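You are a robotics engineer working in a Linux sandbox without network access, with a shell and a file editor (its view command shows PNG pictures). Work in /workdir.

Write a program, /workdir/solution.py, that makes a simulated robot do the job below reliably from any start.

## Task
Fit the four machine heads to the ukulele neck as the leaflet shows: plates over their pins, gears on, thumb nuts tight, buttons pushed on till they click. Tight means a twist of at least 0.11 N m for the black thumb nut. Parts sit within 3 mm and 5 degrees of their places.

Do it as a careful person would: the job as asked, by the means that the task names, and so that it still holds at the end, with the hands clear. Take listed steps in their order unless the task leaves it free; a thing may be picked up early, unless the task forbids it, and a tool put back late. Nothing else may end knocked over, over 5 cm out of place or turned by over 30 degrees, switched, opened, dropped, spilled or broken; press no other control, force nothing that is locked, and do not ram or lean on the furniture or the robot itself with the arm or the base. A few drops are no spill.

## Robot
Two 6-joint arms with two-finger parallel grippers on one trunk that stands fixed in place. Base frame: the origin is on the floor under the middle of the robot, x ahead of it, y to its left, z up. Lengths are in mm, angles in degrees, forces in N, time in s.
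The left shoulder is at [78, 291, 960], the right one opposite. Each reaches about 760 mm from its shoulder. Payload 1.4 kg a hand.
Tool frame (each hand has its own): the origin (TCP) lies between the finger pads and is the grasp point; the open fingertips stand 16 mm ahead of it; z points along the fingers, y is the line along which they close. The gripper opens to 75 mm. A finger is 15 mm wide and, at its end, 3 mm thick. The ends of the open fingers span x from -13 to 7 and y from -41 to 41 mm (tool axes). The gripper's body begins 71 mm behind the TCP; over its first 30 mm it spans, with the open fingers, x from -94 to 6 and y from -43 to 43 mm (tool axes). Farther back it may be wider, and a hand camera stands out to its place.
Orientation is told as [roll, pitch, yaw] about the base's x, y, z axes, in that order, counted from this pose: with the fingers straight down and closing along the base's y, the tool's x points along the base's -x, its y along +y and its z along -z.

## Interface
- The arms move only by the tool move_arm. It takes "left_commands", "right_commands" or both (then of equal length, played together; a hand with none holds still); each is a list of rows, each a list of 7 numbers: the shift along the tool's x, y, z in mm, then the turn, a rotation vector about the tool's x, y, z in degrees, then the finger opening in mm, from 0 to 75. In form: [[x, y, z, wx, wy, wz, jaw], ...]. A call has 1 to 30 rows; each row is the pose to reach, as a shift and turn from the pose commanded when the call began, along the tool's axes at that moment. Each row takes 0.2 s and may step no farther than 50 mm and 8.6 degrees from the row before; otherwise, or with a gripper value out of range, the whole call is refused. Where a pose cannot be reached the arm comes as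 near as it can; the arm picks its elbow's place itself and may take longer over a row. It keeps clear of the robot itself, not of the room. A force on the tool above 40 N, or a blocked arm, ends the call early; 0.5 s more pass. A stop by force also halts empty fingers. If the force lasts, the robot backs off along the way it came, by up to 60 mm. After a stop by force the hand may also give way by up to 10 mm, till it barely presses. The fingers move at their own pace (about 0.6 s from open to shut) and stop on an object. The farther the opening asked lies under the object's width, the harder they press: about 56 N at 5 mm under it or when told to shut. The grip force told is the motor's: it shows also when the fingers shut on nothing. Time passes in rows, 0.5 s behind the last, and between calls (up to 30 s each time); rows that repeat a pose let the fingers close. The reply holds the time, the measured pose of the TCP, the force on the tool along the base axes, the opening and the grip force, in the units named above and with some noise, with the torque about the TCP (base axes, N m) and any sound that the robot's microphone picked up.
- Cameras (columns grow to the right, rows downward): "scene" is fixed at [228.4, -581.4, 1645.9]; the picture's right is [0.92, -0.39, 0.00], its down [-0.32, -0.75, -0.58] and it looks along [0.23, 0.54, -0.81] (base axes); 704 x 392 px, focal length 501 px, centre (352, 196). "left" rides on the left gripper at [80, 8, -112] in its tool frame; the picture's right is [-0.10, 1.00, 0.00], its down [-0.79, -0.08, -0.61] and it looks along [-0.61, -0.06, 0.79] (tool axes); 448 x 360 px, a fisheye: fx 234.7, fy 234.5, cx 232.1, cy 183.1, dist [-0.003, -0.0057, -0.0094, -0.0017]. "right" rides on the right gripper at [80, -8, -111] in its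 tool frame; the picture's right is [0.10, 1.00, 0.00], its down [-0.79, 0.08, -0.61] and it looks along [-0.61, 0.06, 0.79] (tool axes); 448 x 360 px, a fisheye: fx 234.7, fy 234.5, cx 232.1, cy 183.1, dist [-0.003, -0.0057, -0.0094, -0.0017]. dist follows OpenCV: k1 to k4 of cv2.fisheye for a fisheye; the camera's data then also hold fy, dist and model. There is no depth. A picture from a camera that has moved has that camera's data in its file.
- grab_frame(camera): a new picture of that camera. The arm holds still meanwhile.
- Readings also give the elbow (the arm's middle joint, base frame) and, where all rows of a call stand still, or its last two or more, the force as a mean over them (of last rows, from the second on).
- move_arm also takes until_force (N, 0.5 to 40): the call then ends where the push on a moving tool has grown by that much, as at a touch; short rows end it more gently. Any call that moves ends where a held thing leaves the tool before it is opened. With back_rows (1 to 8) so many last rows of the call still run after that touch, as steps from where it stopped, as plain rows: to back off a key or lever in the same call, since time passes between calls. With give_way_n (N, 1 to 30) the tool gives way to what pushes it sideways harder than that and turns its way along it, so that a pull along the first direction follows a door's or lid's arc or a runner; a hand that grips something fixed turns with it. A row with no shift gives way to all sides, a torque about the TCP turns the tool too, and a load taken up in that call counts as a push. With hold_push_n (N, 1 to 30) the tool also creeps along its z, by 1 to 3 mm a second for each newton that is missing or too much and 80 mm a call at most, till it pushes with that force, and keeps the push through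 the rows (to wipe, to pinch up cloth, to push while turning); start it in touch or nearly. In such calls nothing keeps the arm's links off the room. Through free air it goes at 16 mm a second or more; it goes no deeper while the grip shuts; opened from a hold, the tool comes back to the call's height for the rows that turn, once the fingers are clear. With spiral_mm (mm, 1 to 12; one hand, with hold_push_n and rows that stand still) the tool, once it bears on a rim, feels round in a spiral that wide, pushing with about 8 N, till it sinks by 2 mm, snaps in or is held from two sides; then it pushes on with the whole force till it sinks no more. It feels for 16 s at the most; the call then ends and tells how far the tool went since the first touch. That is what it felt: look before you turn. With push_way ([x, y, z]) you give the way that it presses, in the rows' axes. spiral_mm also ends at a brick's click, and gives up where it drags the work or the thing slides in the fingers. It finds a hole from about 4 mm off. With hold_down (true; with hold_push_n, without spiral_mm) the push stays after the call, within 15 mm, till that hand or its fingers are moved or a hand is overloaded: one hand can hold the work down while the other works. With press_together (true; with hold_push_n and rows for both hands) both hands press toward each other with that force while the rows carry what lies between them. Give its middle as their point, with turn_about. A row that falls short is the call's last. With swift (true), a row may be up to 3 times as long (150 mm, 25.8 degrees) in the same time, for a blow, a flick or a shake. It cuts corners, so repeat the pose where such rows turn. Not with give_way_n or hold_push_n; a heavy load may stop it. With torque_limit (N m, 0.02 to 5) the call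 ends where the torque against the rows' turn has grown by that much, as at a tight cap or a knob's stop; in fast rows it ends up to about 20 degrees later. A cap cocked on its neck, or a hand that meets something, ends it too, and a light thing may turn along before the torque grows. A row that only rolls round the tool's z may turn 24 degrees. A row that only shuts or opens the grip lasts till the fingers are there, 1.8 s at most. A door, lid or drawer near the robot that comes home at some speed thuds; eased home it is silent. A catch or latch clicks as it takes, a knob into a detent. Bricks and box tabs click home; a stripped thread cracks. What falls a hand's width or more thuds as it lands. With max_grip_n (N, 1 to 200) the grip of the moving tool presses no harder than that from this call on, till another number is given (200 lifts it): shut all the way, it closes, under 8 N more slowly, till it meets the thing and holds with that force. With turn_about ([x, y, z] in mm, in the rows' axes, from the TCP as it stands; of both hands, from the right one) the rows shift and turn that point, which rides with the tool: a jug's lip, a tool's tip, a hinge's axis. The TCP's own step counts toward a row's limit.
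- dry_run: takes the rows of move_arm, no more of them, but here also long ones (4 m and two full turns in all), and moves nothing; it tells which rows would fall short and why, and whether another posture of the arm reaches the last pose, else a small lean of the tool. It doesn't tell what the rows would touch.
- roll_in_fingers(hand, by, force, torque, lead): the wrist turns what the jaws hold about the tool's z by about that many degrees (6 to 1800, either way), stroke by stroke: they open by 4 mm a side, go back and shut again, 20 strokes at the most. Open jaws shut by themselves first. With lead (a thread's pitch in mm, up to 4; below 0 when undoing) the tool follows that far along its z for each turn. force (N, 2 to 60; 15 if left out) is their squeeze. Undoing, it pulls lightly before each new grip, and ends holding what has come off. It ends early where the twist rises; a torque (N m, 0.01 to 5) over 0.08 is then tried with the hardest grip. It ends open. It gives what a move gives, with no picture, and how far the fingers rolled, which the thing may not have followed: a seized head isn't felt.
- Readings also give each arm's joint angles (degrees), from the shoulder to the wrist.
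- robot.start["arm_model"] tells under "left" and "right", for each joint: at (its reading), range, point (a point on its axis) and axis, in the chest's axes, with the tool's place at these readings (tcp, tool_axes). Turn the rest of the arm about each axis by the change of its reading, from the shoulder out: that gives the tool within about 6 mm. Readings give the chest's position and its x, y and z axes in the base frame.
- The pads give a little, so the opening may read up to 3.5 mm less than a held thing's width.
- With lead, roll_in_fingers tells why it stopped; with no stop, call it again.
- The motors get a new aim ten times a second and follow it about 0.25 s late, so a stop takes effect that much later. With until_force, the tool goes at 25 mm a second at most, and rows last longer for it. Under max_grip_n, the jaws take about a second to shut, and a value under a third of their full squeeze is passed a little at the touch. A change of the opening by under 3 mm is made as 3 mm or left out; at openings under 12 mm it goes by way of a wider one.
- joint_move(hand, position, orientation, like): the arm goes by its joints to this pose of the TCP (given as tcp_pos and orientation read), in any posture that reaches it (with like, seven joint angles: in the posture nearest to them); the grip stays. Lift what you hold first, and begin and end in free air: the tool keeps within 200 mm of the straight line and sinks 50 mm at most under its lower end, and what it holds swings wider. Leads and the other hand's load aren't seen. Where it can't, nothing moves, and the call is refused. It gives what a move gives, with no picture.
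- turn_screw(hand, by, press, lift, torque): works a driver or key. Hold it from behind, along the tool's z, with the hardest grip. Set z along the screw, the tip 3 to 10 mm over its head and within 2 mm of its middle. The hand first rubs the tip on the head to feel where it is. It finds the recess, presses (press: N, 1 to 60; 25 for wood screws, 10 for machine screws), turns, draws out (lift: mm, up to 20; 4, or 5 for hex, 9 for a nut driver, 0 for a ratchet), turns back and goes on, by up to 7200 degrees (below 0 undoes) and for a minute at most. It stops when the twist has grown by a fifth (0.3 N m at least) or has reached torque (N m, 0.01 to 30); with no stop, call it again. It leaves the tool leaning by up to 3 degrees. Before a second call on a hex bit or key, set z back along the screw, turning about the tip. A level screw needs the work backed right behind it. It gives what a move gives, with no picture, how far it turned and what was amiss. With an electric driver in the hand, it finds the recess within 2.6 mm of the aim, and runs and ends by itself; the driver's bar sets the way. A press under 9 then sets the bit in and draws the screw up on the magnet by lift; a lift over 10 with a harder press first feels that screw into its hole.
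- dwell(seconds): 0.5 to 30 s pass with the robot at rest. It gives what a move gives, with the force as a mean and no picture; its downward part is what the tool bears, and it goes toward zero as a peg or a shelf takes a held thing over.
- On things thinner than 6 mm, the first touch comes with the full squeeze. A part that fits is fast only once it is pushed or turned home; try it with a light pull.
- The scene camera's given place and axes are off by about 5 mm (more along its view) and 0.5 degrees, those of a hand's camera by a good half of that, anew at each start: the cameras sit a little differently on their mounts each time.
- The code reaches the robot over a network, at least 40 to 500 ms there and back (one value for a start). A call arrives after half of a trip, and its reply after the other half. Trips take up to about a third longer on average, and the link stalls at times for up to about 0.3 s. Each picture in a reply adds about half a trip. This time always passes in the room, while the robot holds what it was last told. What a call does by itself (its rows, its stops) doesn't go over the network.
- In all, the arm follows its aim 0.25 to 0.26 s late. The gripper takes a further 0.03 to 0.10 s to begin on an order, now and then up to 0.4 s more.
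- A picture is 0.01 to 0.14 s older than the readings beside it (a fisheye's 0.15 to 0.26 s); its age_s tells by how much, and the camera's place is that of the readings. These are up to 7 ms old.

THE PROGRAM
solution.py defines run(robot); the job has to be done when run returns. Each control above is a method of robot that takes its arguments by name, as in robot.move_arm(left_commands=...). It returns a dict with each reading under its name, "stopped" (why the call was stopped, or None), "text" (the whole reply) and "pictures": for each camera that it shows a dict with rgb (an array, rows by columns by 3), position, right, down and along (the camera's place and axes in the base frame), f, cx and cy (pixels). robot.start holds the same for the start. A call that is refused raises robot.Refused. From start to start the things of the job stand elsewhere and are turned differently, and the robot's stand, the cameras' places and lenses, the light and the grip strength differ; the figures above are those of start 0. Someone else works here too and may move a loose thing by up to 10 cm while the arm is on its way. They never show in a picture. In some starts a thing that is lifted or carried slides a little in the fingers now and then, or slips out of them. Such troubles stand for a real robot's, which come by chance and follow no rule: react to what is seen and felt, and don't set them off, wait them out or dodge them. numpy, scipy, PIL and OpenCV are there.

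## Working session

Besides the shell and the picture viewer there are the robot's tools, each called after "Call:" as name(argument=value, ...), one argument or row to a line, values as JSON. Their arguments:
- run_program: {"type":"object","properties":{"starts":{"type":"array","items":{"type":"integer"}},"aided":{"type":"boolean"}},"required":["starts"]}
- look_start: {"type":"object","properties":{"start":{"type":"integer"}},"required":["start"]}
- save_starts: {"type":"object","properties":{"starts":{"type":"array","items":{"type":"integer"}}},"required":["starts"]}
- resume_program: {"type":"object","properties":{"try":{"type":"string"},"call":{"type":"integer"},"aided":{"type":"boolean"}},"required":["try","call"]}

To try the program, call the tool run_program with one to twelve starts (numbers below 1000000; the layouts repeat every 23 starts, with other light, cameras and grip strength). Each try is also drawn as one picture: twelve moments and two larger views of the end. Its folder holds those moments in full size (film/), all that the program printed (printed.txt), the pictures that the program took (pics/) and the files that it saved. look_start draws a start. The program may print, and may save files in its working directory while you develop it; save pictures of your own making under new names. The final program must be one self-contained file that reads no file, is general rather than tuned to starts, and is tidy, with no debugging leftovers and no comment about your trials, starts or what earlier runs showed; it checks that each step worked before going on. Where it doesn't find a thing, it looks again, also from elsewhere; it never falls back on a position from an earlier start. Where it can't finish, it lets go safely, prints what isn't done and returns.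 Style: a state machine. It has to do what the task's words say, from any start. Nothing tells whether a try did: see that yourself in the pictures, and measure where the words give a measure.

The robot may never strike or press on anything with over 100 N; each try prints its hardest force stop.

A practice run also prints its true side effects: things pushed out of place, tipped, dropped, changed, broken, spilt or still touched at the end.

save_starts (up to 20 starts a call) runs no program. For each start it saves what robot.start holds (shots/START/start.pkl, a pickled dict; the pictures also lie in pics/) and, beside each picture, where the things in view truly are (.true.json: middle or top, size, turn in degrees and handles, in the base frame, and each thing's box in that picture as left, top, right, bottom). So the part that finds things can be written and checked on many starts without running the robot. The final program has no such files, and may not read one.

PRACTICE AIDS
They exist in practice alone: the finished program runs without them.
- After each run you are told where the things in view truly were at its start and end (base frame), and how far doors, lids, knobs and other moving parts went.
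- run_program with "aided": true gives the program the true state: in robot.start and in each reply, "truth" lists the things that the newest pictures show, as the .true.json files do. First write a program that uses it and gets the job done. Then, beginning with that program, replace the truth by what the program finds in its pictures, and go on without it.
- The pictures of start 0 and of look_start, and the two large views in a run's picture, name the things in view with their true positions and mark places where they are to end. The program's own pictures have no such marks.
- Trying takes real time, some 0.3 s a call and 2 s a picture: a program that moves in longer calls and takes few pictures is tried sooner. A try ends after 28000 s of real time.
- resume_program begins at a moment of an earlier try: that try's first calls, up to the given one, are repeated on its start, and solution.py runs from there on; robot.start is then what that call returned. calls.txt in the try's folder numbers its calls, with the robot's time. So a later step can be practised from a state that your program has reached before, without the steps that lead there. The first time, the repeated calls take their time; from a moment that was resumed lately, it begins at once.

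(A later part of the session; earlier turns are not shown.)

```bash
cd /workdir; cat dev/src/90_machine.py
```

```text
# --------------------------------------------------------------------------- the state machine

@dataclass
class Step:
    """One part to fit on one seat. Its part is the one that sits there so far."""
    kind: str
    seat: int
    part: Thing = None
    done: bool = False
    setbacks: float = 0


class Job:
    """Each state is a method that does one thing, checks it and returns the next state."""

    PATIENCE = 8

    def __init__(self, robot):
        self.shop = Shop(robot)
        self.steps = {(kind, seat): Step(kind, seat) for kind in KINDS for seat in range(len(SEATS))}
        self.step, self.arm = self.steps["plate", 0], self.shop.arms[0]
        self.part = self.plan = self.goal = self.turner = self.leaflet_place = None
        self.aside, self.mishaps, self.pushes_left = False, 0, 3

    def run(self):
        state = self.survey
        while state is not None:
            note("STATE", state.__name__)  # dev
            try:
                state = state()
            except Trouble as trouble:
                print(f"{state.__name__}: {trouble}")
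                note("TROUBLE", trouble)  # dev
                state = self.after_trouble(state)

    def after_trouble(self, state):
        if state == self.finish:
            return self.report
        if state not in (self.survey, self.recover, self.put_back):
            self.setback(1)
            return self.recover
        self.mishaps += 1
        if self.mishaps >= 4:
            return self.finish
        return self.survey if state == self.survey else self.recover

    def setback(self, weight):
        if not self.aside:
            self.step.setbacks += weight
        if self.part is not None:
            self.part.balks += weight

    @property
    def home(self):
        """Where the present step's part belongs, in the neck's frame."""
        plate = self.steps["plate", self.step.seat].part
        if self.step.kind == "button" and plate is not None:
            return button_home(self.shop, plate)
        return SEATS[self.step.seat] @ frame(KINDS[self.step.kind].home)

    def is_due(self, step):
        below = list(KINDS)[:list(KINDS).index(step.kind)]
        return not step.done and step.setbacks < self.PATIENCE and all(self.steps[kind, step.seat].done for kind in below)

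    def lacking(self, kind):
        return sum(step.kind == kind and step.part is None for step in self.steps.values())

    def likeliest(self, kind, trust=LIKELY):
        """The loose parts of a kind that are still needed."""
        return sorted(self.shop.loose([kind], trust), key=lambda part: 0.05 * part.balks - part.trust)[:self.lacking(kind)]

    def is_in_the_way(self, part):
        """A part that has fallen on the headstock is, and one that the shafts will shut in."""
        shop = self.shop
        if not shop.on_bench(part):
            return part.balks < 6
        return not shop.fitted and part.balks < 3 and shop.beside_neck(part.middle) < 70 and taking_costs(shop, part, True).min() > 14

    # ---- getting ready

    def survey(self):
        shop = self.shop

        def unsure():
            return [kind for kind in KINDS if len(shop.loose([kind], 0.7)) < self.lacking(kind)]

        survey(shop)
        take_stock(shop, shop.survey, KINDS, shop.neck.pose[:3, 3], 480)
        if unsure():
            look_all_over(shop, unsure(), lambda found: not unsure())
        note("SURVEYED", *[(part.kind, round(float(part.trust), 2), *part.middle[:2].round().tolist()) for part in shop.parts])  # dev
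        shop.heights, self.leaflet_place = Heights(shop), shop.leaflet.middle
        return self.choose

    def make_room(self):
        """The leaflet may stand too close behind the neck for a hand to get at the far shafts. It may go back by 42 mm."""
        shop = self.shop
        homes = shop.neck.pose @ np.array(SEATS[2:]) @ frame(KINDS["button"].home)
        most = 42 - np.linalg.norm(shop.leaflet.middle - self.leaflet_place)
        distance = sum(wanted_room(shop, button, homes, most) for button in self.likeliest("button")[:1])
        self.pushes_left = self.pushes_left - 1 if distance else 0
        if distance:
            self.arm, hand = plan_push(shop, distance)
            push_leaflet(shop, self.arm, hand, distance)
        return self.choose

    def choose(self):
        """Take up the next step, once what is in the way has been moved aside."""
        shop, self.mishaps = self.shop, 0
        if self.pushes_left:
            return self.make_room
        step = self.step = next((step for step in self.steps.values() if self.is_due(step)), None)
        if step is None:
            return self.finish
        cramped = [part for kind in KINDS for part in self.likeliest(kind) if self.is_in_the_way(part)]
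        self.aside = len(cramped) > 1 or any(part.kind != step.kind or not shop.on_bench(part) for part in cramped)
        if self.aside:
            self.part = min(cramped, key=lambda part: min(taking_costs(shop, part).min(), 50) + 20 * (part.kind == step.kind))
            self.step = self.steps[self.part.kind, np.argmin([np.linalg.norm(offset(shop, self.part, seat)[:2]) for seat in SEATS])]
            return self.approach
        self.part = step.part
        if step.part is not None:
            return self.check

        def bother(part):
            direct = plan_move(shop, part, shop.neck.pose @ self.home, stops=False).cost
            return min(direct, 40) + min(taking_costs(shop, part).min(), 30) + 10 * (part.balks - part.trust)

        self.part = min(cramped or self.likeliest(step.kind, LIKELY if step.setbacks < 3 else 0.45), key=bother, default=None)
        return self.search if self.part is None else self.approach

    # ---- finding

    def search(self):
        """No part of the kind is known any more: look over the whole bench again."""
        self.setback(1)
        if not look_all_over(self.shop, [self.step.kind], bool):
            self.setback(2)
            print(f"search: no {KINDS[self.step.kind].name} is to be seen")
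        return self.choose

    def approach(self):
        """Hover over the part and make sure of its kind and its pose."""
        shop, part = self.shop, self.part
        if self.step.setbacks >= self.PATIENCE and not self.aside:
            return self.choose
        shop.heights.leave_out([part] if part.trust > LIKELY else [])
        plan = self.plan = plan_move(shop, part, shop.neck.pose @ self.home, int(part.balks), aside=self.aside or part.is_tipped)
        note("PLAN", part.kind, "aside" if self.aside else self.step.seat, part.middle, plan.grasp.arm.side, plan.grasp.turn, plan.grasp.tilt, plan.direct, plan.cost, plan.taking, plan.goal[:3, 3], yaw_of(plan.goal))  # dev
        taking = plan.taking if np.isfinite(plan.cost) else np.inf
        if taking > 25 and shop.on_bench(part):
            way_out = plan_slide(shop, part)
            note("SLIDE", way_out.cost, way_out.shift)  # dev
            if way_out.cost < taking + 5:
                self.plan = way_out
                return self.slide_out
        if not np.isfinite(taking):
            raise Trouble(f"no hand can take the {KINDS[part.kind].name}")
        return self.hover(plan.grasp.arm, raised(plan.grasp.pose(part), HOVER), KINDS[part.kind].opening) or self.pick

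    def hover(self, arm, pose, opening):
        """Go over the part and look. Returns the state to go on with if it doesn't lie as planned."""
        shop, part, before, shape = self.shop, self.part, self.part.pose, self.part.shape
        self.arm = arm
        shop.park(shop.other(arm))
        shop.travel(arm, pose, opening)
        if not confirm(shop, shop.look(arm), part):
            return self.find_again
        change = twist_of(inverse(before) @ part.pose)
        if np.linalg.norm(change[:3]) > 15 or abs(change[5]) > 12 or part.shape is not shape:
            self.setback(0.25)
            return self.choose if self.aside else self.approach
        return None

    def find_again(self):
        """The part does not show where it was: look round that place. If it is there after all, it is shy."""
        shop, part, place = self.shop, self.part, self.part.middle
        self.setback(0.5)
        shop.parts.remove(part)
        self.part = None
        for other in newly_found(shop, part.kind, place):
            other.balks = part.balks
            other.is_shy = np.linalg.norm(other.middle - place) < 8 and other.trust > 0.6
        return self.choose

    # ---- moving parts

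    def slide_out(self):
        """No hand gets round the part where it lies: slide it out with a fingertip."""
        self.setback(0.5)
        instead = self.hover(self.plan.arm, raised(self.plan.hand, 22), 0)
        if instead is None:
            slide(self.shop, self.part, self.plan)
        return instead or self.choose

    def pick(self):
        shop, part, plan, is_round = self.shop, self.part, self.plan, traits(self.part).is_round
        self.goal = plan.goal @ spin(2, plan.grasp.turn * is_round)
        if plan.direct:
            self.goal = self.home @ spin(2, yaw_of(inverse(shop.neck.pose @ self.home) @ self.goal) * is_round)
        pick(shop, part, plan.grasp)
        if self.is_fast(6):
            return self.release
        lift_off(shop, self.arm)
        check_hold(shop, self.arm)
        return self.bring if plan.direct else self.restage

    def is_fast(self, within):
        """Draw the held part off its post or shaft, if it is that near to it. True if it doesn't come."""
        off = offset(self.shop, self.part, self.home)
        return np.linalg.norm(off[:2]) < within and abs(off[2]) < 25 and not draw_off(self.shop, self.arm, self.home)

    def restage(self):
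        """Lay the part down where it can be taken in a better way."""
        set_down(self.shop, self.arm, resting_place(self.shop, self.arm) if self.part.is_tipped else self.goal)
        self.setback(0.4)
        return self.choose if self.aside else self.approach

    def bring(self):
        shop, arm = self.shop, self.arm
        entry = self.goal @ frame(KINDS[self.part.kind].entry)
        shop.travel(arm, hand_for(arm, shop.neck.pose @ raised(entry, 12)))
        line_up(shop, arm, entry)
        return self.push_on if self.part.kind == "button" else self.put_on

    # ---- fitting

    def put_on(self):
        thread(self.shop, self.arm, self.goal)
        if self.part.kind != "nut":
            sink(self.shop, self.arm, self.goal)
        return self.release

    def push_on(self):
        pusher = ButtonPusher(self.shop, self.arm, self.steps["plate", self.step.seat].part)
        pusher.enter()
        pusher.push()
        return self.release

    def release(self):
        self.step.part = self.part
        self.shop.fitted.add((self.step.kind, self.step.seat))
        let_go(self.shop, self.arm, self.shop.neck, KINDS[self.part.kind].opening - 3)
        return self.check

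    def check(self):
        """See whether the part sits in its place. A button has told so by its click."""
        return self.accept if self.part.kind == "button" or inspect(self.shop, self.arm, self.part, self.home) else self.look_closer

    def look_closer(self):
        """The part does not show in its place: find it anew from all round. It may sit well after all."""
        shop, lost = self.shop, self.part
        self.setback(1)
        shop.parts.remove(lost)
        self.part = self.step.part = None
        for part in newly_found(shop, lost.kind, carry(shop.neck.pose @ self.home, (0, 0, 0))):
            part.balks = lost.balks
            if sits_well(shop, part, self.home):
                self.part = self.step.part = part
                return self.accept
        print(f"check: the {KINDS[lost.kind].name} is not in its place")
        return self.choose

    def accept(self):
        shop, part = self.shop, self.part
        height = np.clip(offset(shop, part, self.home)[2], 0, KINDS[part.kind].rest)
        part.put(shop.neck, raised(self.home, height), slack_of(part, ON_SEAT))
        if part.kind == "nut":
            self.turner = NutTurner(shop, part, self.steps["plate", self.step.seat].part, SEATS[self.step.seat])
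            return self.run_down
        if part.kind == "gear":
            shop.landmarks.append(part)
        self.step.done = True
        return self.choose

    def run_down(self):
        self.arm = self.turner.arm
        self.turner.arrive()
        return self.tighten if self.turner.run_down() else self.straighten

    def straighten(self):
        """The plate has turned on its pin: set it square while the nut is still loose."""
        arm, hand = plan_straightening(self.shop, SEATS[self.step.seat])
        if arm is not None:
            self.arm = arm
            straighten(self.shop, arm, hand)
        return self.run_down

    def tighten(self):
        if not any(self.turner.tighten() for _ in range(3)):
            raise Trouble("the thumb nut does not get tight")
        self.turner.sight()
        self.step.done = True
        return self.choose

    # ---- troubles and the end

    def recover(self):
        """Free the hand, and lay down or find again what it held."""
        shop, arm = self.shop, self.arm
        if holds(arm):
            return self.put_back
        lost = arm.held is not None
        if lost or shop.clearance(arm, arm.model.q, arm.gap) < 8:
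            let_go(shop, arm, shop.bench, max(arm.gap, KINDS[self.step.kind].opening))
        if lost:
            lay(shop, self.part, self.part.pose, 1)
        return self.find_again if self.part is not None and self.part.parent is shop.bench and (lost or self.part.balks > 1) else self.choose

    def put_back(self):
        """Take the held part off the neck, if it comes off, and lay it on the bench."""
        shop, arm = self.shop, self.arm
        if self.is_fast(25):
            return self.release
        arm.lift(15)
        set_down(shop, arm, resting_place(shop, arm))
        return self.choose

    def finish(self):
        for arm in self.shop.arms:
            if holds(arm):
                set_down(self.shop, arm, resting_place(self.shop, arm))
            self.shop.park(arm)
        return self.report

    def report(self):
        undone = [f"{KINDS[step.kind].name} {step.seat + 1}" for step in self.steps.values() if not step.done]
        print("Not done: " + ", ".join(undone) if undone else "All four machine heads are fitted.")


def run(robot):
    Job(robot).run()
```

```bash
cd /workdir; cat dev/src/00_head.py dev/src/10_geometry.py dev/src/20_shapes.py dev/src/30_kinematics.py
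```

```text
"""Fit four machine heads to a ukulele neck: plates, gears, thumb nuts, buttons.

The hand cameras measure the outlines of the neck and the parts. One Kalman filter turns these
measurements into the places of the things and the errors of both arms. A state machine then takes
one part after the other through finding, picking, bringing, fitting and checking.

Lengths are in mm, angles in degrees, forces in N. Poses are 4 x 4 matrices.
"""
import functools
import itertools
from dataclasses import dataclass, replace

import cv2
import numpy as np
from scipy.spatial import ConvexHull
from scipy.spatial.transform import Rotation

SIDES = ("left", "right")


# ------------------------------------------------------------------------------------ geometry

def frame(shift=(0, 0, 0), turn=(0, 0, 0)):
    """Poses from shifts and rotation vectors."""
    shift, turn = np.broadcast_arrays(np.asarray(shift, float), np.asarray(turn, float))
    pose = np.zeros(shift.shape[:-1] + (4, 4))
    matrices = Rotation.from_rotvec(np.radians(turn).reshape(-1, 3)).as_matrix()
    pose[..., :3, :3] = matrices.reshape(shift.shape + (3,))
    pose[..., :3, 3] = shift
    pose[..., 3, 3] = 1
    return pose


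def spin(axis, angle):
    """Turns about the x, y or z axis (0, 1, 2)."""
    angle = np.radians(angle)
    pose = np.zeros(np.shape(angle) + (4, 4)) + np.eye(4)
    i, j = (axis + 1) % 3, (axis + 2) % 3
    pose[..., i, i] = pose[..., j, j] = np.cos(angle)
    pose[..., j, i], pose[..., i, j] = np.sin(angle), -np.sin(angle)
    return pose


def twisted(twist):
    return frame(twist[..., :3], twist[..., 3:])


def twist_of(pose):
    turn = Rotation.from_matrix(pose[..., :3, :3].reshape(-1, 3, 3)).as_rotvec(degrees=True)
    return np.concatenate([pose[..., :3, 3], turn.reshape(pose.shape[:-2] + (3,))], -1)


def inverse(pose):
    return np.linalg.inv(pose)


def carry(pose, points):
    """Points of a frame, told in the frame around it."""
    points = np.asarray(points, float)
    if points.ndim == 1:
        return pose[..., :3, :3] @ points + pose[..., :3, 3]
    return points @ np.swapaxes(pose[..., :3, :3], -1, -2) + pose[..., None, :3, 3]


def flat(x, y, z=0.0, yaw=0.0):
    return frame((x, y, z), (0, 0, yaw))


def yaw_of(pose):
    return np.degrees(np.arctan2(pose[..., 1, 0] - pose[..., 0, 1], pose[..., 0, 0] + pose[..., 1, 1]))


def lean_of(pose):
    return np.degrees(np.arccos(np.clip(pose[..., 2, 2], -1, 1)))


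def bearing(way):
    return np.degrees(np.arctan2(way[..., 1], way[..., 0]))


def raised(pose, height):
    return frame((0, 0, height)) @ pose


def leaned(pose, point, ahead, behind, angle):
    """The pose turned about a point of it, so that what lies one way from there lags in going ahead."""
    pivot = frame(carry(pose, point))
    return pivot @ frame(turn=np.multiply.outer(angle, unit(np.cross(ahead, behind)))) @ inverse(pivot) @ pose


def wrap(angle):
    return (angle + 180) % 360 - 180


def unit(vectors):
    return vectors / (np.linalg.norm(vectors, axis=-1, keepdims=True) + 1e-12)


def ramp(value, low, high):
    return np.clip((value - low) / (high - low), 0, 1)


def grid(*axes):
    return np.stack(np.meshgrid(*axes, indexing="ij"), -1).reshape(-1, len(axes)).astype(float)


def span(reach, step):
    count = int(np.ceil(reach / step))
    return np.arange(-count, count + 1) * step


# -------------------------------------------------------------------------------------- shapes

class Solid:
    """A convex lump. Its material says what its outline looks like; None only hides things."""

    def __init__(self, corners, material):
        hull = ConvexHull(corners)
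        self.corners, self.material, self.planes = corners, material, hull.equations
        self.middle = corners.mean(0)
        face, k = np.nonzero(hull.neighbors > np.arange(len(hull.simplices))[:, None])
        self.faces = face, hull.neighbors[face, k]
        self.starts = corners[hull.simplices[face, (k + 1) % 3]]
        self.runs = corners[hull.simplices[face, (k + 2) % 3]] - self.starts

    def outline(self, eye, step):
        """Points on the outline as the eye sees it, and their outward normals."""
        facing = self.planes @ np.append(eye, 1) > 0
        rim = facing[self.faces[0]] != facing[self.faces[1]]
        starts, runs = self.starts[rim], self.runs[rim]
        lengths = np.linalg.norm(runs, axis=1)
        ends = np.cumsum(lengths)
        along = np.arange(step / 2, lengths.sum(), step)
        edge = np.searchsorted(ends, along)
        points = starts[edge] + runs[edge] * (1 - (ends[edge] - along) / lengths[edge])[:, None]
        normals = unit(np.cross(runs[edge], points - eye))
        return points, normals * np.sign(((points - self.middle) * normals).sum(1))[:, None]

    def depth(self, points):
        """How deep points lie inside; below zero outside."""
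        return -(points @ self.planes[:, :3].T + self.planes[:, 3]).max(-1)

    def entry(self, eye, points, margin=0.0):
        """Where the rays to the points enter, as a share of the way; infinite if they miss."""
        rates = (points - eye) @ self.planes[:, :3].T
        shares = (margin - self.planes @ np.append(eye, 1)) / np.where(rates == 0, 1e-9, rates)
        first = np.where(rates < 0, shares, -9).max(1)
        last = np.where(rates >= 0, shares, 9).min(1)
        return np.where((first < last) & (last > 0), first, np.inf)


class Shape:
    """Solids, with round holes (x, y, radius) through the first, and bulk that has no clear edges."""

    def __init__(self, solids, holes=(), bulk=()):
        self.solids, self.holes, self.body = solids, holes, [*solids, *bulk]
        self.corners = np.vstack([solid.corners for solid in self.body])
        self.middle = (self.corners.min(0) + self.corners.max(0)) / 2
        self.radius = np.linalg.norm(self.corners - self.middle, axis=1).max()

    def dots(self):
        """Points all over the shape, a few millimetres apart."""
        points = np.vstack([solid.starts + share * solid.runs for solid in self.body for share in np.linspace(0, 1, 7)])
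        points = points[np.argsort(-np.linalg.norm(points - self.middle, axis=1))]
        return points[np.unique(np.round(points / 8), axis=0, return_index=True)[1]]

    def outline(self, eye, step):
        pieces = [(solid, *solid.outline(eye, step)) for solid in self.solids if solid.material]
        for x, y, radius in self.holes:
            ring, levels = circle(1, int(7 * radius / step) + 4), self.solids[0].corners[:, 2]
            rim = np.where(ring @ (eye[:2] - (x, y)) < 0, levels.min(), levels.max())
            pieces.append((self.solids[0], np.c_[(x, y) + radius * ring, rim], np.c_[-ring, np.zeros(len(ring))]))
        kept = []
        for solid, points, normals in pieces:
            clear = np.ones(len(points), bool)
            for other in self.solids:
                if other is not solid:
                    limit = np.inf if other.material in (solid.material, None) else 1
                    clear &= other.entry(eye, points + 0.6 * normals, 0.45) >= limit
            kept.append((points[clear], normals[clear], np.full(clear.sum(), solid.material, "U8")))
        return [np.concatenate(column) for column in zip(*kept)]

    def hides(self, eye, points, margin):
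        rays = unit(points - eye)
        near = np.linalg.norm(np.cross(rays, self.middle - eye), axis=1) < self.radius + margin
        hidden = np.zeros(len(points), bool)
        if near.any():
            for solid in self.body:
                hidden[near] |= solid.entry(eye, points[near], margin) < 1
        return hidden


def circle(radius, count=24):
    angles = np.arange(count) * 2 * np.pi / count
    return radius * np.c_[np.cos(angles), np.sin(angles)]


def prism(outline, low, high):
    return np.vstack([np.c_[outline, np.full(len(outline), z)] for z in (low, high)])


def box(xs, ys, zs):
    return grid(xs, ys, zs)


def lathe(profile, x=0.0, y=0.0):
    return np.vstack([np.c_[circle(radius) + (x, y), np.full(24, z)] for radius, z in profile])


def rod(radius, x0, x1, y, z):
    return lathe([(radius, x0), (radius, x1)], y, z)[:, [2, 0, 1]]


def mirrored(half):
    return np.array(half + [(x, -y) for x, y in half], float)


# The neck's frame lies on the headstock between the posts, with y toward the head's end. A part's
# frame lies on its underside. The seats are the plates' frames on the neck, in the leaflet's order.
NECK_HEIGHT = 49.8
SEATS = [flat(-23, 34), flat(-23, -34), flat(23, 34, 0, 180), flat(23, -34, 0, 180)]
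TIP = np.array([1.2, 0, 16.3])
TOES = np.array([[6.7, 0, 17.6], [-4, 0, 17.6]])
SHUT_TOES = np.array([(x, y, 17.6) for x in (6.7, -4) for y in (-2.5, 2.5)])
POST_HEIGHT = 17.8
SHOULDER = 10.1
PIN_Y = 15.7
PLATE_THICKNESS = 2.0
SHAFT_Y, SHAFT_Z, SHAFT_END = -16.8, 6.4, -39.5
HEADSTOCK = mirrored([(90, 0), (80.5, 42.5), (76, 46.5), (-61.5, 43.6), (-93.5, 22.6), (-110, 21)])[:, ::-1]
HEADSTOCK_SIDES = ConvexHull(HEADSTOCK[HEADSTOCK[:, 1] > -100]).equations
BUTTON = mirrored([(13.5, 6.1), (1.8, 13.4), (-1, 13.5), (-8, 12.4), (-11.2, 10.3), (-13, 7), (-13.5, 3)])

NECK = Shape(
    [Solid(prism(HEADSTOCK[HEADSTOCK[:, 1] > -100], -15.7, -1.2), "wood"),
     Solid(box((-23, 23), (-380, -92), (-23, 1)), None)]
    + [Solid(lathe([(3, 10.1), (3, 16.3), (2.2, POST_HEIGHT)], *seat[:2, 3]), "post") for seat in SEATS])
SHEET = carry(spin(1, 30), box((0, 3), (-210, 210), (0, 297)))
LEAFLET = Shape([Solid(SHEET, "paper")], bulk=[Solid(np.vstack([SHEET, box([190], (-210, 210), (0, 3))]), None)])
PLATFORM = Shape([Solid(box((-65, 165), (-412, 412), (850, 897)), None)])
SHAPES = {
    "plate": Shape(
        [Solid(box((-15.7, 15.7), (-22.7, 20.8), (0, PLATE_THICKNESS)), "steel"),
         Solid(box((-15.7, -12.7), (-21.6, -12), (0, 12.3)), "steel"),
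         Solid(box((12.7, 15.7), (-21.6, -12), (0, 12.3)), "steel"),
         Solid(rod(4, -12.7, 12.7, SHAFT_Y, SHAFT_Z), "steel"),
         Solid(rod(2.3, SHAFT_END, -15.7, SHAFT_Y, SHAFT_Z), "steel")],
        [(0, 0, 4.8), (0, PIN_Y, 2)]),
    "gear": Shape([Solid(lathe([(12.2, 0), (12.2, 8)]), "brass")]),
    "nut": Shape([Solid(lathe([(9.1, 0), (9.1, 10)]), "black")]),
    "button": Shape([Solid(prism(BUTTON, 8.7, 8.9), "ivory")], bulk=[Solid(prism(BUTTON, 0, 8.9), None)]),
}
# Flanks mirror what is round them. Close up, a gear is told by its top, a lifted button by its
# silhouette, and a nut on its post by its upper half.
LYING_SHAPES = {"gear": Shape([Solid(lathe([(12, 7.9), (12, 8)]), "face")], [(0, 0, 4.2)])}
LIFTED_SHAPES = {**LYING_SHAPES, "button": Shape([Solid(prism(BUTTON, 0, 8.9), "gloss")])}
SEATED_SHAPES = {**LIFTED_SHAPES, "nut": Shape([Solid(lathe([(9.1, 4), (9.1, 10)]), "black"), Solid(lathe([(9, 0), (9, 4)]), None)])}
TIPPED_SHAPES = {"gear": Shape([Solid(rod(12.2, -4, 4, 0, 12.2), "brass")]), "nut": Shape([Solid(rod(9.1, -5, 5, 0, 9.1), "black")])}
TALL_CAP = Shape([Solid(lathe([(9.1, 0), (9.1, 17)]), "black")])


@functools.cache
def finger_shape(gap):
    """Both fingers in the tool's frame, from sections of (z, back x, thickness)."""
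    pieces = [([(16.3, -4, 3), (7, -13.5, 4.5), (-10, -25.4, 7.35)], "finger"),
              ([(-10, -25.4, 7.35), (-35, -62, 17)], None), ([(-35, -62, 17), (-55, -94, 24), (-75, -94, 30)], None)]
    solids = []
    for way, (sections, material) in itertools.product((-1, 1), pieces):
        corners = [(x, way * (gap / 2 + y), z) for z, back, thickness in sections
                   for x, y in ((6.7, 0), (6.7, thickness), (back, 0), (back, thickness / 2))]
        solids.append(Solid(np.array(corners), material))
    return Shape(solids)


# ---------------------------------------------------------------------------------- kinematics

JOINTS = [0, 1, 3, 4, 5, 6]


class Linkage:
    """One arm's kinematics as its motors see it, for any number of postures at once."""

    def __init__(self, start, side):
        model = start["arm_model"][side]
        at, axes = np.array(model["at"])[JOINTS], np.array(model["axis"])[JOINTS]
        base, shoulder, elbow, wrist, bend, _ = np.array(model["point"])[JOINTS]
        centre = bend + axes[4] * ((wrist - bend) @ axes[4])
        self.limits = np.array(model["range"], float)[JOINTS]
        self.limits[0] = np.sort(self.limits[0] * np.sign(axes[0, 2]))
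        self.foot = np.array([*base[:2], shoulder[2] + start["chest position"][2]])
        self.offset = np.linalg.norm((shoulder - base)[:2])
        self.upper, self.fore = np.linalg.norm(elbow - shoulder), np.linalg.norm(wrist - elbow)
        self.crook = np.degrees(np.arccos((wrist - elbow)[2] / self.fore)) - at[1] - at[2]
        self.limits[2, 0] = 8 - self.crook
        self.drop = np.linalg.norm(centre - wrist)
        self.tool = np.array(model["tool_axes"]) @ (model["tcp"] - centre)

    def links(self, q):
        """The frames at the elbow, the wrist and the TCP."""
        q = np.moveaxis(np.asarray(q, float), -1, 0)
        elbow = frame(self.foot) @ spin(2, q[0]) @ flat(self.offset, 0) @ spin(1, q[1]) @ flat(0, 0, self.upper)
        wrist = elbow @ spin(1, q[2] + self.crook) @ flat(0, 0, self.fore) @ spin(1, q[3] - self.crook)
        return elbow, wrist, wrist @ flat(0, 0, self.drop) @ spin(0, q[4] - 90) @ spin(2, q[5]) @ frame(self.tool)

    def pose(self, q):
        return self.links(q)[-1]

    def joints(self, pose):
        """The posture for a pose; out of reach, the elbow's angle falls below its straight value."""
        centre = carry(pose, -self.tool) - self.foot
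        swing = bearing(centre)
        local = spin(2, -swing) @ pose
        pitch = np.arctan2(local[..., 0, 2], local[..., 2, 2]) % (2 * np.pi)
        bend = -np.degrees(np.arcsin(np.clip(local[..., 1, 2], -1, 1)))
        roll = np.degrees(np.arctan2(local[..., 1, 0], local[..., 1, 1]))
        out = np.hypot(centre[..., 0], centre[..., 1]) - self.offset - self.drop * np.sin(pitch)
        up = centre[..., 2] - self.drop * np.cos(pitch)
        cosine = (out ** 2 + up ** 2 - self.upper ** 2 - self.fore ** 2) / (2 * self.upper * self.fore)
        knee = np.arccos(np.clip(cosine, -1, 1))
        lift = np.arctan2(out, up) - np.arctan2(self.fore * np.sin(knee), self.upper + self.fore * np.cos(knee))
        lift, knee = np.degrees(lift), np.degrees(knee) - self.crook - 100 * np.maximum(cosine - 1, 0)
        return np.stack([swing, lift, knee, np.degrees(pitch) - lift - knee, bend + 90, roll], -1)

    def spare(self, q):
        """How many degrees lie between a posture and the nearest end of a joint's use."""
        return np.minimum(q - self.limits[:, 0], self.limits[:, 1] - q).min(-1)

    def jacobian(self, q, point=(0, 0, 0)):
        """Motion of a point of the tool (mm) and turn (degrees) in base axes, per degree of each joint."""
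        poses = self.pose(q + np.vstack([np.zeros(6), 0.01 * np.eye(6)])) @ frame(point)
        moves = twist_of(inverse(poses[0]) @ poses[1:]) / 0.01
        return np.vstack([poses[0, :3, :3] @ moves[:, :3].T, poses[0, :3, :3] @ moves[:, 3:].T])

    def leverage(self, q):
        """How far the hand's weight hangs out from each joint, in units of 300 mm."""
        elbow, wrist, tool = self.links(q)
        weight = carry(tool, (-self.tool[0], 0, -110))
        out = np.stack([np.cos(np.radians(q[..., 0])), np.sin(np.radians(q[..., 0])), 0 * q[..., 0]], -1)
        levers = [((weight - origin) * out).sum(-1) for origin in (self.foot, elbow[..., :3, 3], wrist[..., :3, 3])]
        sideways = -100 * np.sin(np.radians(q[..., 4] - 90))
        return np.stack([0 * sideways, *levers, sideways, 0 * sideways], -1) / 300
```

```bash
cd /workdir; cat dev/src/60_arm.py dev/src/65_room.py
```

```text
# -------------------------------------------------------------------------------------- motion

class Trouble(Exception):
    """A step did not go as meant."""


class Arm:
    """Sends one arm along joint postures and keeps track of the pose it was last told."""

    STEP_MM, STEP_DEGREES = 36, 6
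    STIFFNESS = np.array([80, 80, 80, 10, 10, 10])  # N m per radian

    def __init__(self, robot, belief, side):
        self.robot, self.side = robot, side
        self.model = ArmModel(belief, robot.start, side)
        self.linkage = self.model.linkage
        self.reply = robot.start
        self.aim, self.settled = self.model.read, 0
        self.jaw = min(self.gap, 75)
        self.held = self.hold = None

    @property
    def gap(self):
        return self.reply[self.side + "_finger_gap"]

    @property
    def force(self):
        return np.array(self.reply.get(self.side + "_mean force", self.reply[self.side + "_force"]))

    @property
    def torque(self):
        return np.array(self.reply[self.side + "_wrist_torque"])

    @property
    def pose(self):
        return self.model.pose

    @property
    def aimed_joints(self):
        return self.linkage.joints(self.aim)

    def send(self, postures, jaws=None, **options):
        """Play one row per posture. Returns why the robot ended early, if it did."""
        poses = self.linkage.pose(np.clip(postures, self.linkage.limits[:, 0] + 1, self.linkage.limits[:, 1] - 1))
        jaws = np.broadcast_to(self.jaw if jaws is None else jaws, len(poses))
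        while len(poses):
            twists = twist_of(inverse(self.aim) @ poses[:30])
            steps = np.linalg.norm(np.diff(twists, axis=0, prepend=0).reshape(-1, 2, 3), axis=2)
            allowed = (steps < np.array([49, 8.5]) * (1 + 2 * options.get("swift", 0))).all(1)
            count = int(np.cumprod(allowed & (np.linalg.norm(twists[:, 3:], axis=1) < 175)).sum())
            if count == 0:
                poses, jaws = np.r_[[self.aim @ twisted(twists[0] / 2)], poses], np.r_[jaws[0], jaws]
                continue
            rows = np.c_[twists[:count], np.clip(jaws[:count], 0, 75)].tolist()
            try:
                self.reply = self.robot.move_arm(**{self.side + "_commands": rows}, **options)
            except self.robot.Refused as refusal:
                return str(refusal)
            ended = self.reply["stopped"] or next((key for key in self.reply if "out of reach" in key), None)
            self.aim, self.jaw = read_pose(self.reply, self.side) if ended else poses[count - 1], jaws[count - 1]
            self.model.note(self.reply, self.aim)
            if ended:
                self.settled = 0
                return ended
            poses, jaws = poses[count:], jaws[count:]
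        return None

    def between(self, postures, step=STEP_MM):
        """Rows from the present aim through these postures."""
        rows = [self.aimed_joints]
        for goal in postures:
            if self.linkage.spare(goal) < -1:
                raise Trouble(f"the {self.side} arm does not reach there")
            poses = self.linkage.pose(np.linspace(rows[-1], goal, 13))
            twists = twist_of(inverse(poses[:-1]) @ poses[1:]) * 12
            need = max(np.linalg.norm(twists[:, :3], axis=1).max() / step,
                       np.linalg.norm(twists[:, 3:], axis=1).max() / self.STEP_DEGREES)
            rows += list(np.linspace(rows[-1], goal, int(need) + 2)[1:])
        return rows[1:]

    def strain(self, q, point, force, torque=(0, 0, 0)):
        """How far beyond a posture to aim for a point of the tool to exert a force and a torque (N m)."""
        load = np.r_[np.degrees(force) / 1000, torque] @ self.linkage.jacobian(q, point)
        return np.degrees(load / self.STIFFNESS) * (1 + self.model.BENDING)

    def rocked(self, rows, point=TIP, count=9):
        """The rows with a rocking about a point of the tool that dies away at the last of them.

        It moves every joint beyond its friction, which so leaves the joints where they are aimed."""
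        slope = self.linkage.jacobian(rows[0], point)
        turn = np.r_[0, 0, 0, carry(spin(2, rows[-1][0]), (0.95, 0.85, 0.5))]
        swing = np.linalg.solve(slope.T @ slope + 0.01 * np.eye(6), slope.T @ turn)
        rows = list(rows) + [rows[-1]] * count
        return [row + swing * min(left / count, 1) * (-1) ** left for left, row in zip(range(len(rows))[::-1], rows)]

    def play(self, rows, jaws=None, **options):
        ended = self.send(rows, jaws, **options)
        if ended:
            raise Trouble(f"the {self.side} arm ended early: {ended}")

    def move(self, postures, jaw=None, settle=False, step=STEP_MM):
        """Go through free air."""
        rows = self.between(postures, step)
        self.play(rows + (self.rocked(rows[-1:]) if settle else []), jaw)
        if settle:
            self.settled += 1
            self.aim = self.aim @ twisted(twist_of(inverse(self.aim) @ self.model.read) / min(self.settled, 10))

    def glide(self, goal, point=TIP, force=(0, 0, 0), torque=(0, 0, 0), step=3):
        """Go a short way to a true pose and press there with a point of the tool."""
        q = self.model.joints_for(goal)
        rows = self.between([q], step)
        if np.any(force) or np.any(torque):
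            rows += list(q + np.outer((0, 0, 0.3, 0.6, 1), self.strain(q, point, force, torque)))
        self.play(self.rocked(rows, point))

    def within_reach(self, pose):
        """The pose, leaned toward or away from the shoulder as little as the joints need."""
        tip, leans = carry(pose, TIP), span(24, 2)
        pivot = flat(*tip, bearing(tip - self.linkage.foot))
        poses = pivot @ spin(1, leans) @ inverse(pivot) @ pose
        return poses[np.argmax(np.minimum(self.linkage.spare(self.model.joints_for(poses)), 2) - np.abs(leans) / 100)]

    def lift(self, height, step=6):
        self.glide(self.within_reach(raised(self.pose, height)), step=step)

    def coax(self, goal, point, press, drag, lean, captive):
        """Work a hole over the peg on whose end its rim has caught.

        One side of the rim leans ahead, dips past the end and is drawn against the peg's flank. That
        centres the hole, which is then righted. A captive hole is first pushed to the other side."""
        marks = [(0, 0, 0, 0.5), (4, 1, -0.8, 1)] if captive else [(0, 1, 0, 0), (3, 1, 0, 1)]
        marks = np.array(marks + [(10, 1, 1, 1), (12, 1, 1, 1), (17, 0, 0.5, 1), (19, 0, 0, 1)])
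        leans, drags, presses = (np.interp(np.arange(20), marks[:, 0], column) for column in marks.T[1:])
        q = self.model.joints_for(leaned(goal, point, press, drag, lean * leans))
        q += [self.strain(row, point, a * drag + b * press) for row, a, b in zip(q, drags, presses)]
        self.play(self.rocked(self.between(q[:1], 6) + list(q[1:]), point))

    def set_jaw(self, *openings):
        self.play([self.aimed_joints] * len(openings), openings)


# ----------------------------------------------------------------------------------- the room

def box_distance(points, low, high):
    over = np.maximum(np.subtract(low, points), points - high)
    return np.linalg.norm(np.maximum(over, 0), axis=-1) + np.minimum(over.max(-1), 0)


def hand_balls(gap):
    """Balls (x, y, z, radius) that cover the hand; the first eight are the fingers' ends."""
    ends = [(5.5, 1.5, 15, 1.5), (-3, 1.5, 15, 1.5), (4, 3, 0, 3), (-16, 2.5, 0, 3)]
    roots = [(1, 6, -20, 6), (-35, 5, -20, 6), (-3, 10, -42, 10), (-32, 9, -42, 10), (-62, 8, -42, 10),
             (-5, 12, -62, 12), (-45, 12, -62, 12), (-83, 12, -62, 12)]
    fingers = [(x, way * (gap / 2 + y), z, r) for x, y, z, r in ends + roots for way in (-1, 1)]
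    body = [(x, y, -86, 17) for x in (-10, -44, -78) for y in (-30, 30)]
    return np.array(fingers + body + [(-44, 0, -125, 34), (-44, 0, -170, 40), (30, 0, -140, 12), (86, 0, -119, 24)], float)


class Heights:
    """How high things stand on the bench, carved out of the views that show it bare.

    Shiny things mirror the bench in their flanks, so up to some height a top alone counts too."""

    CELL, CORNER, CELLS = 3.0, np.array([0.0, -750.0]), (310, 500)
    LEVELS = np.array([4, 12, 22, 33, 44, 54, 64, 74, 95, 130, 180, 240.0])
    SHINY = 75

    def __init__(self, shop):
        self.floor = shop.bench.pose[2, 3]
        self.cells = self.CORNER + self.CELL * grid(*map(np.arange, self.CELLS))
        standing = np.ones(len(self.cells), bool)
        beyond_platform = box_distance(self.cells, PLATFORM.corners.min(0)[:2], PLATFORM.corners.max(0)[:2]) > 45
        self.layers, self.known = [], self.under(shop.loose(KINDS, 0.6))
        for level in self.LEVELS:
            points = np.c_[self.cells, np.full(len(self.cells), self.floor + level)]
            seen, clear, bare = sum(self.votes(view, points[standing], shop) for view in shop.survey)
            if not self.layers:
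                self.bare = ((bare >= 1) & (bare >= 0.7 * seen)).reshape(self.CELLS)
                _, patches, sizes, _ = cv2.connectedComponentsWithStats(
                    cv2.morphologyEx(self.bare.astype(np.uint8), cv2.MORPH_CLOSE, np.ones((15, 15), np.uint8)))
                self.top = (patches > 0) & (sizes[patches, cv2.CC_STAT_AREA] > 2000)
            standing[standing] = (seen > 0) & (clear < 0.25 * seen)
            layer = standing & beyond_platform
            if 20 < level < self.SHINY:
                over = self.top.ravel() & beyond_platform
                layer[over] |= self.floating(shop, points[over])
            self.layers.append(cv2.morphologyEx(layer.reshape(self.CELLS).astype(np.uint8), cv2.MORPH_OPEN, np.ones((3, 3), np.uint8)))
        self.leave_out([])

    def under(self, parts):
        near = [np.linalg.norm(self.cells - part.middle[:2], axis=1) < part.shape.radius + 7 for part in parts]
        return np.any(near + [np.zeros(len(self.cells), bool)], axis=0).reshape(self.CELLS)

    def behind(self, view, points):
        """Where the rays through the points meet the bench."""
        eye = view.camera[:3, 3]
        return eye + (points - eye) * (eye[2] - self.floor) / np.maximum(eye[2] - points[:, 2:], 1)

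    def votes(self, view, points, shop):
        """A view's votes, with the known parts counted as bare bench."""
        votes = view.votes(points, shop)
        return np.maximum(votes, votes[0] * self.at(self.known, self.behind(view, points)))

    def floating(self, shop, points):
        """Which points hide the bench from several views and lie in front of it in hardly any."""
        seen = clear = hiding = 0
        for view in shop.survey:
            votes = self.votes(view, points, shop)
            seen, clear = seen + votes[0], clear + votes[1]
            hiding = hiding + (votes[0] > votes[1]) * self.at(self.top, self.behind(view, points))
        return (hiding >= 2) & (seen >= 3) & (clear < 0.2 * seen)

    def leave_out(self, parts):
        """Parts are kept track of one by one, so their places count as bare here."""
        near = self.under(parts)
        self.bare |= near
        for layer in self.layers[:4]:
            layer[near] = 0
        self.distances = np.dstack([self.spread(1 - layer) for layer in self.layers])

    def spread(self, free):
        return np.minimum(cv2.distanceTransform(free.astype(np.uint8), cv2.DIST_L2, 5) * self.CELL, 300)

    def at(self, table, points):
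        index = np.clip(np.round((points[..., :2] - self.CORNER) / self.CELL), 0, np.subtract(self.CELLS, 1)).astype(int)
        return table[index[..., 0], index[..., 1]]

    def distance(self, points):
        tops = self.floor + np.append(self.LEVELS[1:], 300)
        return np.hypot(self.at(self.distances, points), np.maximum(points[..., 2:] - tops, 0)).min(-1)


def unscreened(shop, eye, points, beyond=1.0, margin=2):
    """Which rays from the eye to the points, drawn out that many times, miss the platform, the neck and the leaflet."""
    free = np.ones(len(points), bool)
    for shape, pose, doubt in ((PLATFORM, np.eye(4), 12), (NECK, shop.neck.pose, 0), (LEAFLET, shop.leaflet.pose, 4)):
        into = inverse(pose)
        for solid in shape.body[:2]:
            free[free] = solid.entry(carry(into, eye), carry(into, points[free]), margin + doubt) > beyond
    return free


class View:
    """A picture with the readings that belong to it."""

    def __init__(self, picture, arm):
        self.picture, self.model, self.q = picture, arm.model, arm.model.q
        self.fingers = finger_shape(round(arm.gap, 1))

    def cameras(self, x):
        return self.model.camera_poses(x, self.q)

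    @property
    def camera(self):
        return self.cameras(self.model.belief.mean)

    def open_pixels(self):
        """Where the picture shows the room and not the hand."""
        pixels = grid(*map(np.arange, self.picture.size // 4)) * 4 + 1.5
        into = inverse(self.model.pose_at(self.q)) @ self.camera
        hidden = self.fingers.hides(into[:3, 3], carry(into, 400 * self.picture.rays(pixels)), 2.5)
        mask = (self.picture.shows(pixels) & ~hidden).reshape(self.picture.size // 4).T
        return cv2.resize(mask.astype(np.float32), self.picture.size.tolist(), interpolation=cv2.INTER_NEAREST)

    def colours(self, points):
        """The colours that the picture has at points of the room, and which of them it shows."""
        pixels = self.picture.project(carry(inverse(self.camera), points))
        return sample(self.picture.colour, pixels), sample(self.open_pixels, pixels) > 0.5

    def detail(self):
        """The picture's small dark and light marks."""
        bright = self.picture.colour[..., 2]
        marks = np.clip(cv2.GaussianBlur(bright, (0, 0), 1.2) - cv2.GaussianBlur(bright, (0, 0), 6), -0.2, 0.2)
        return marks * cv2.erode(self.open_pixels, np.ones((13, 13), np.uint8))

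    def votes(self, points, shop):
        """For each point: seen; seen in front of the bench or the floor; seen in front of the bench."""
        colour, shown = self.colours(points)
        shown &= np.linalg.norm(points - self.camera[:3, 3], axis=1) < 650
        shown[shown] = unscreened(shop, self.camera[:3, 3], points[shown], 3)
        bare = likeness("bench", colour) > 0.5
        floor = (colour[:, 0] > 0.1) & (colour[:, 1] > 0.15)
        return np.array([shown, shown & (bare | floor), shown & bare], int)
```

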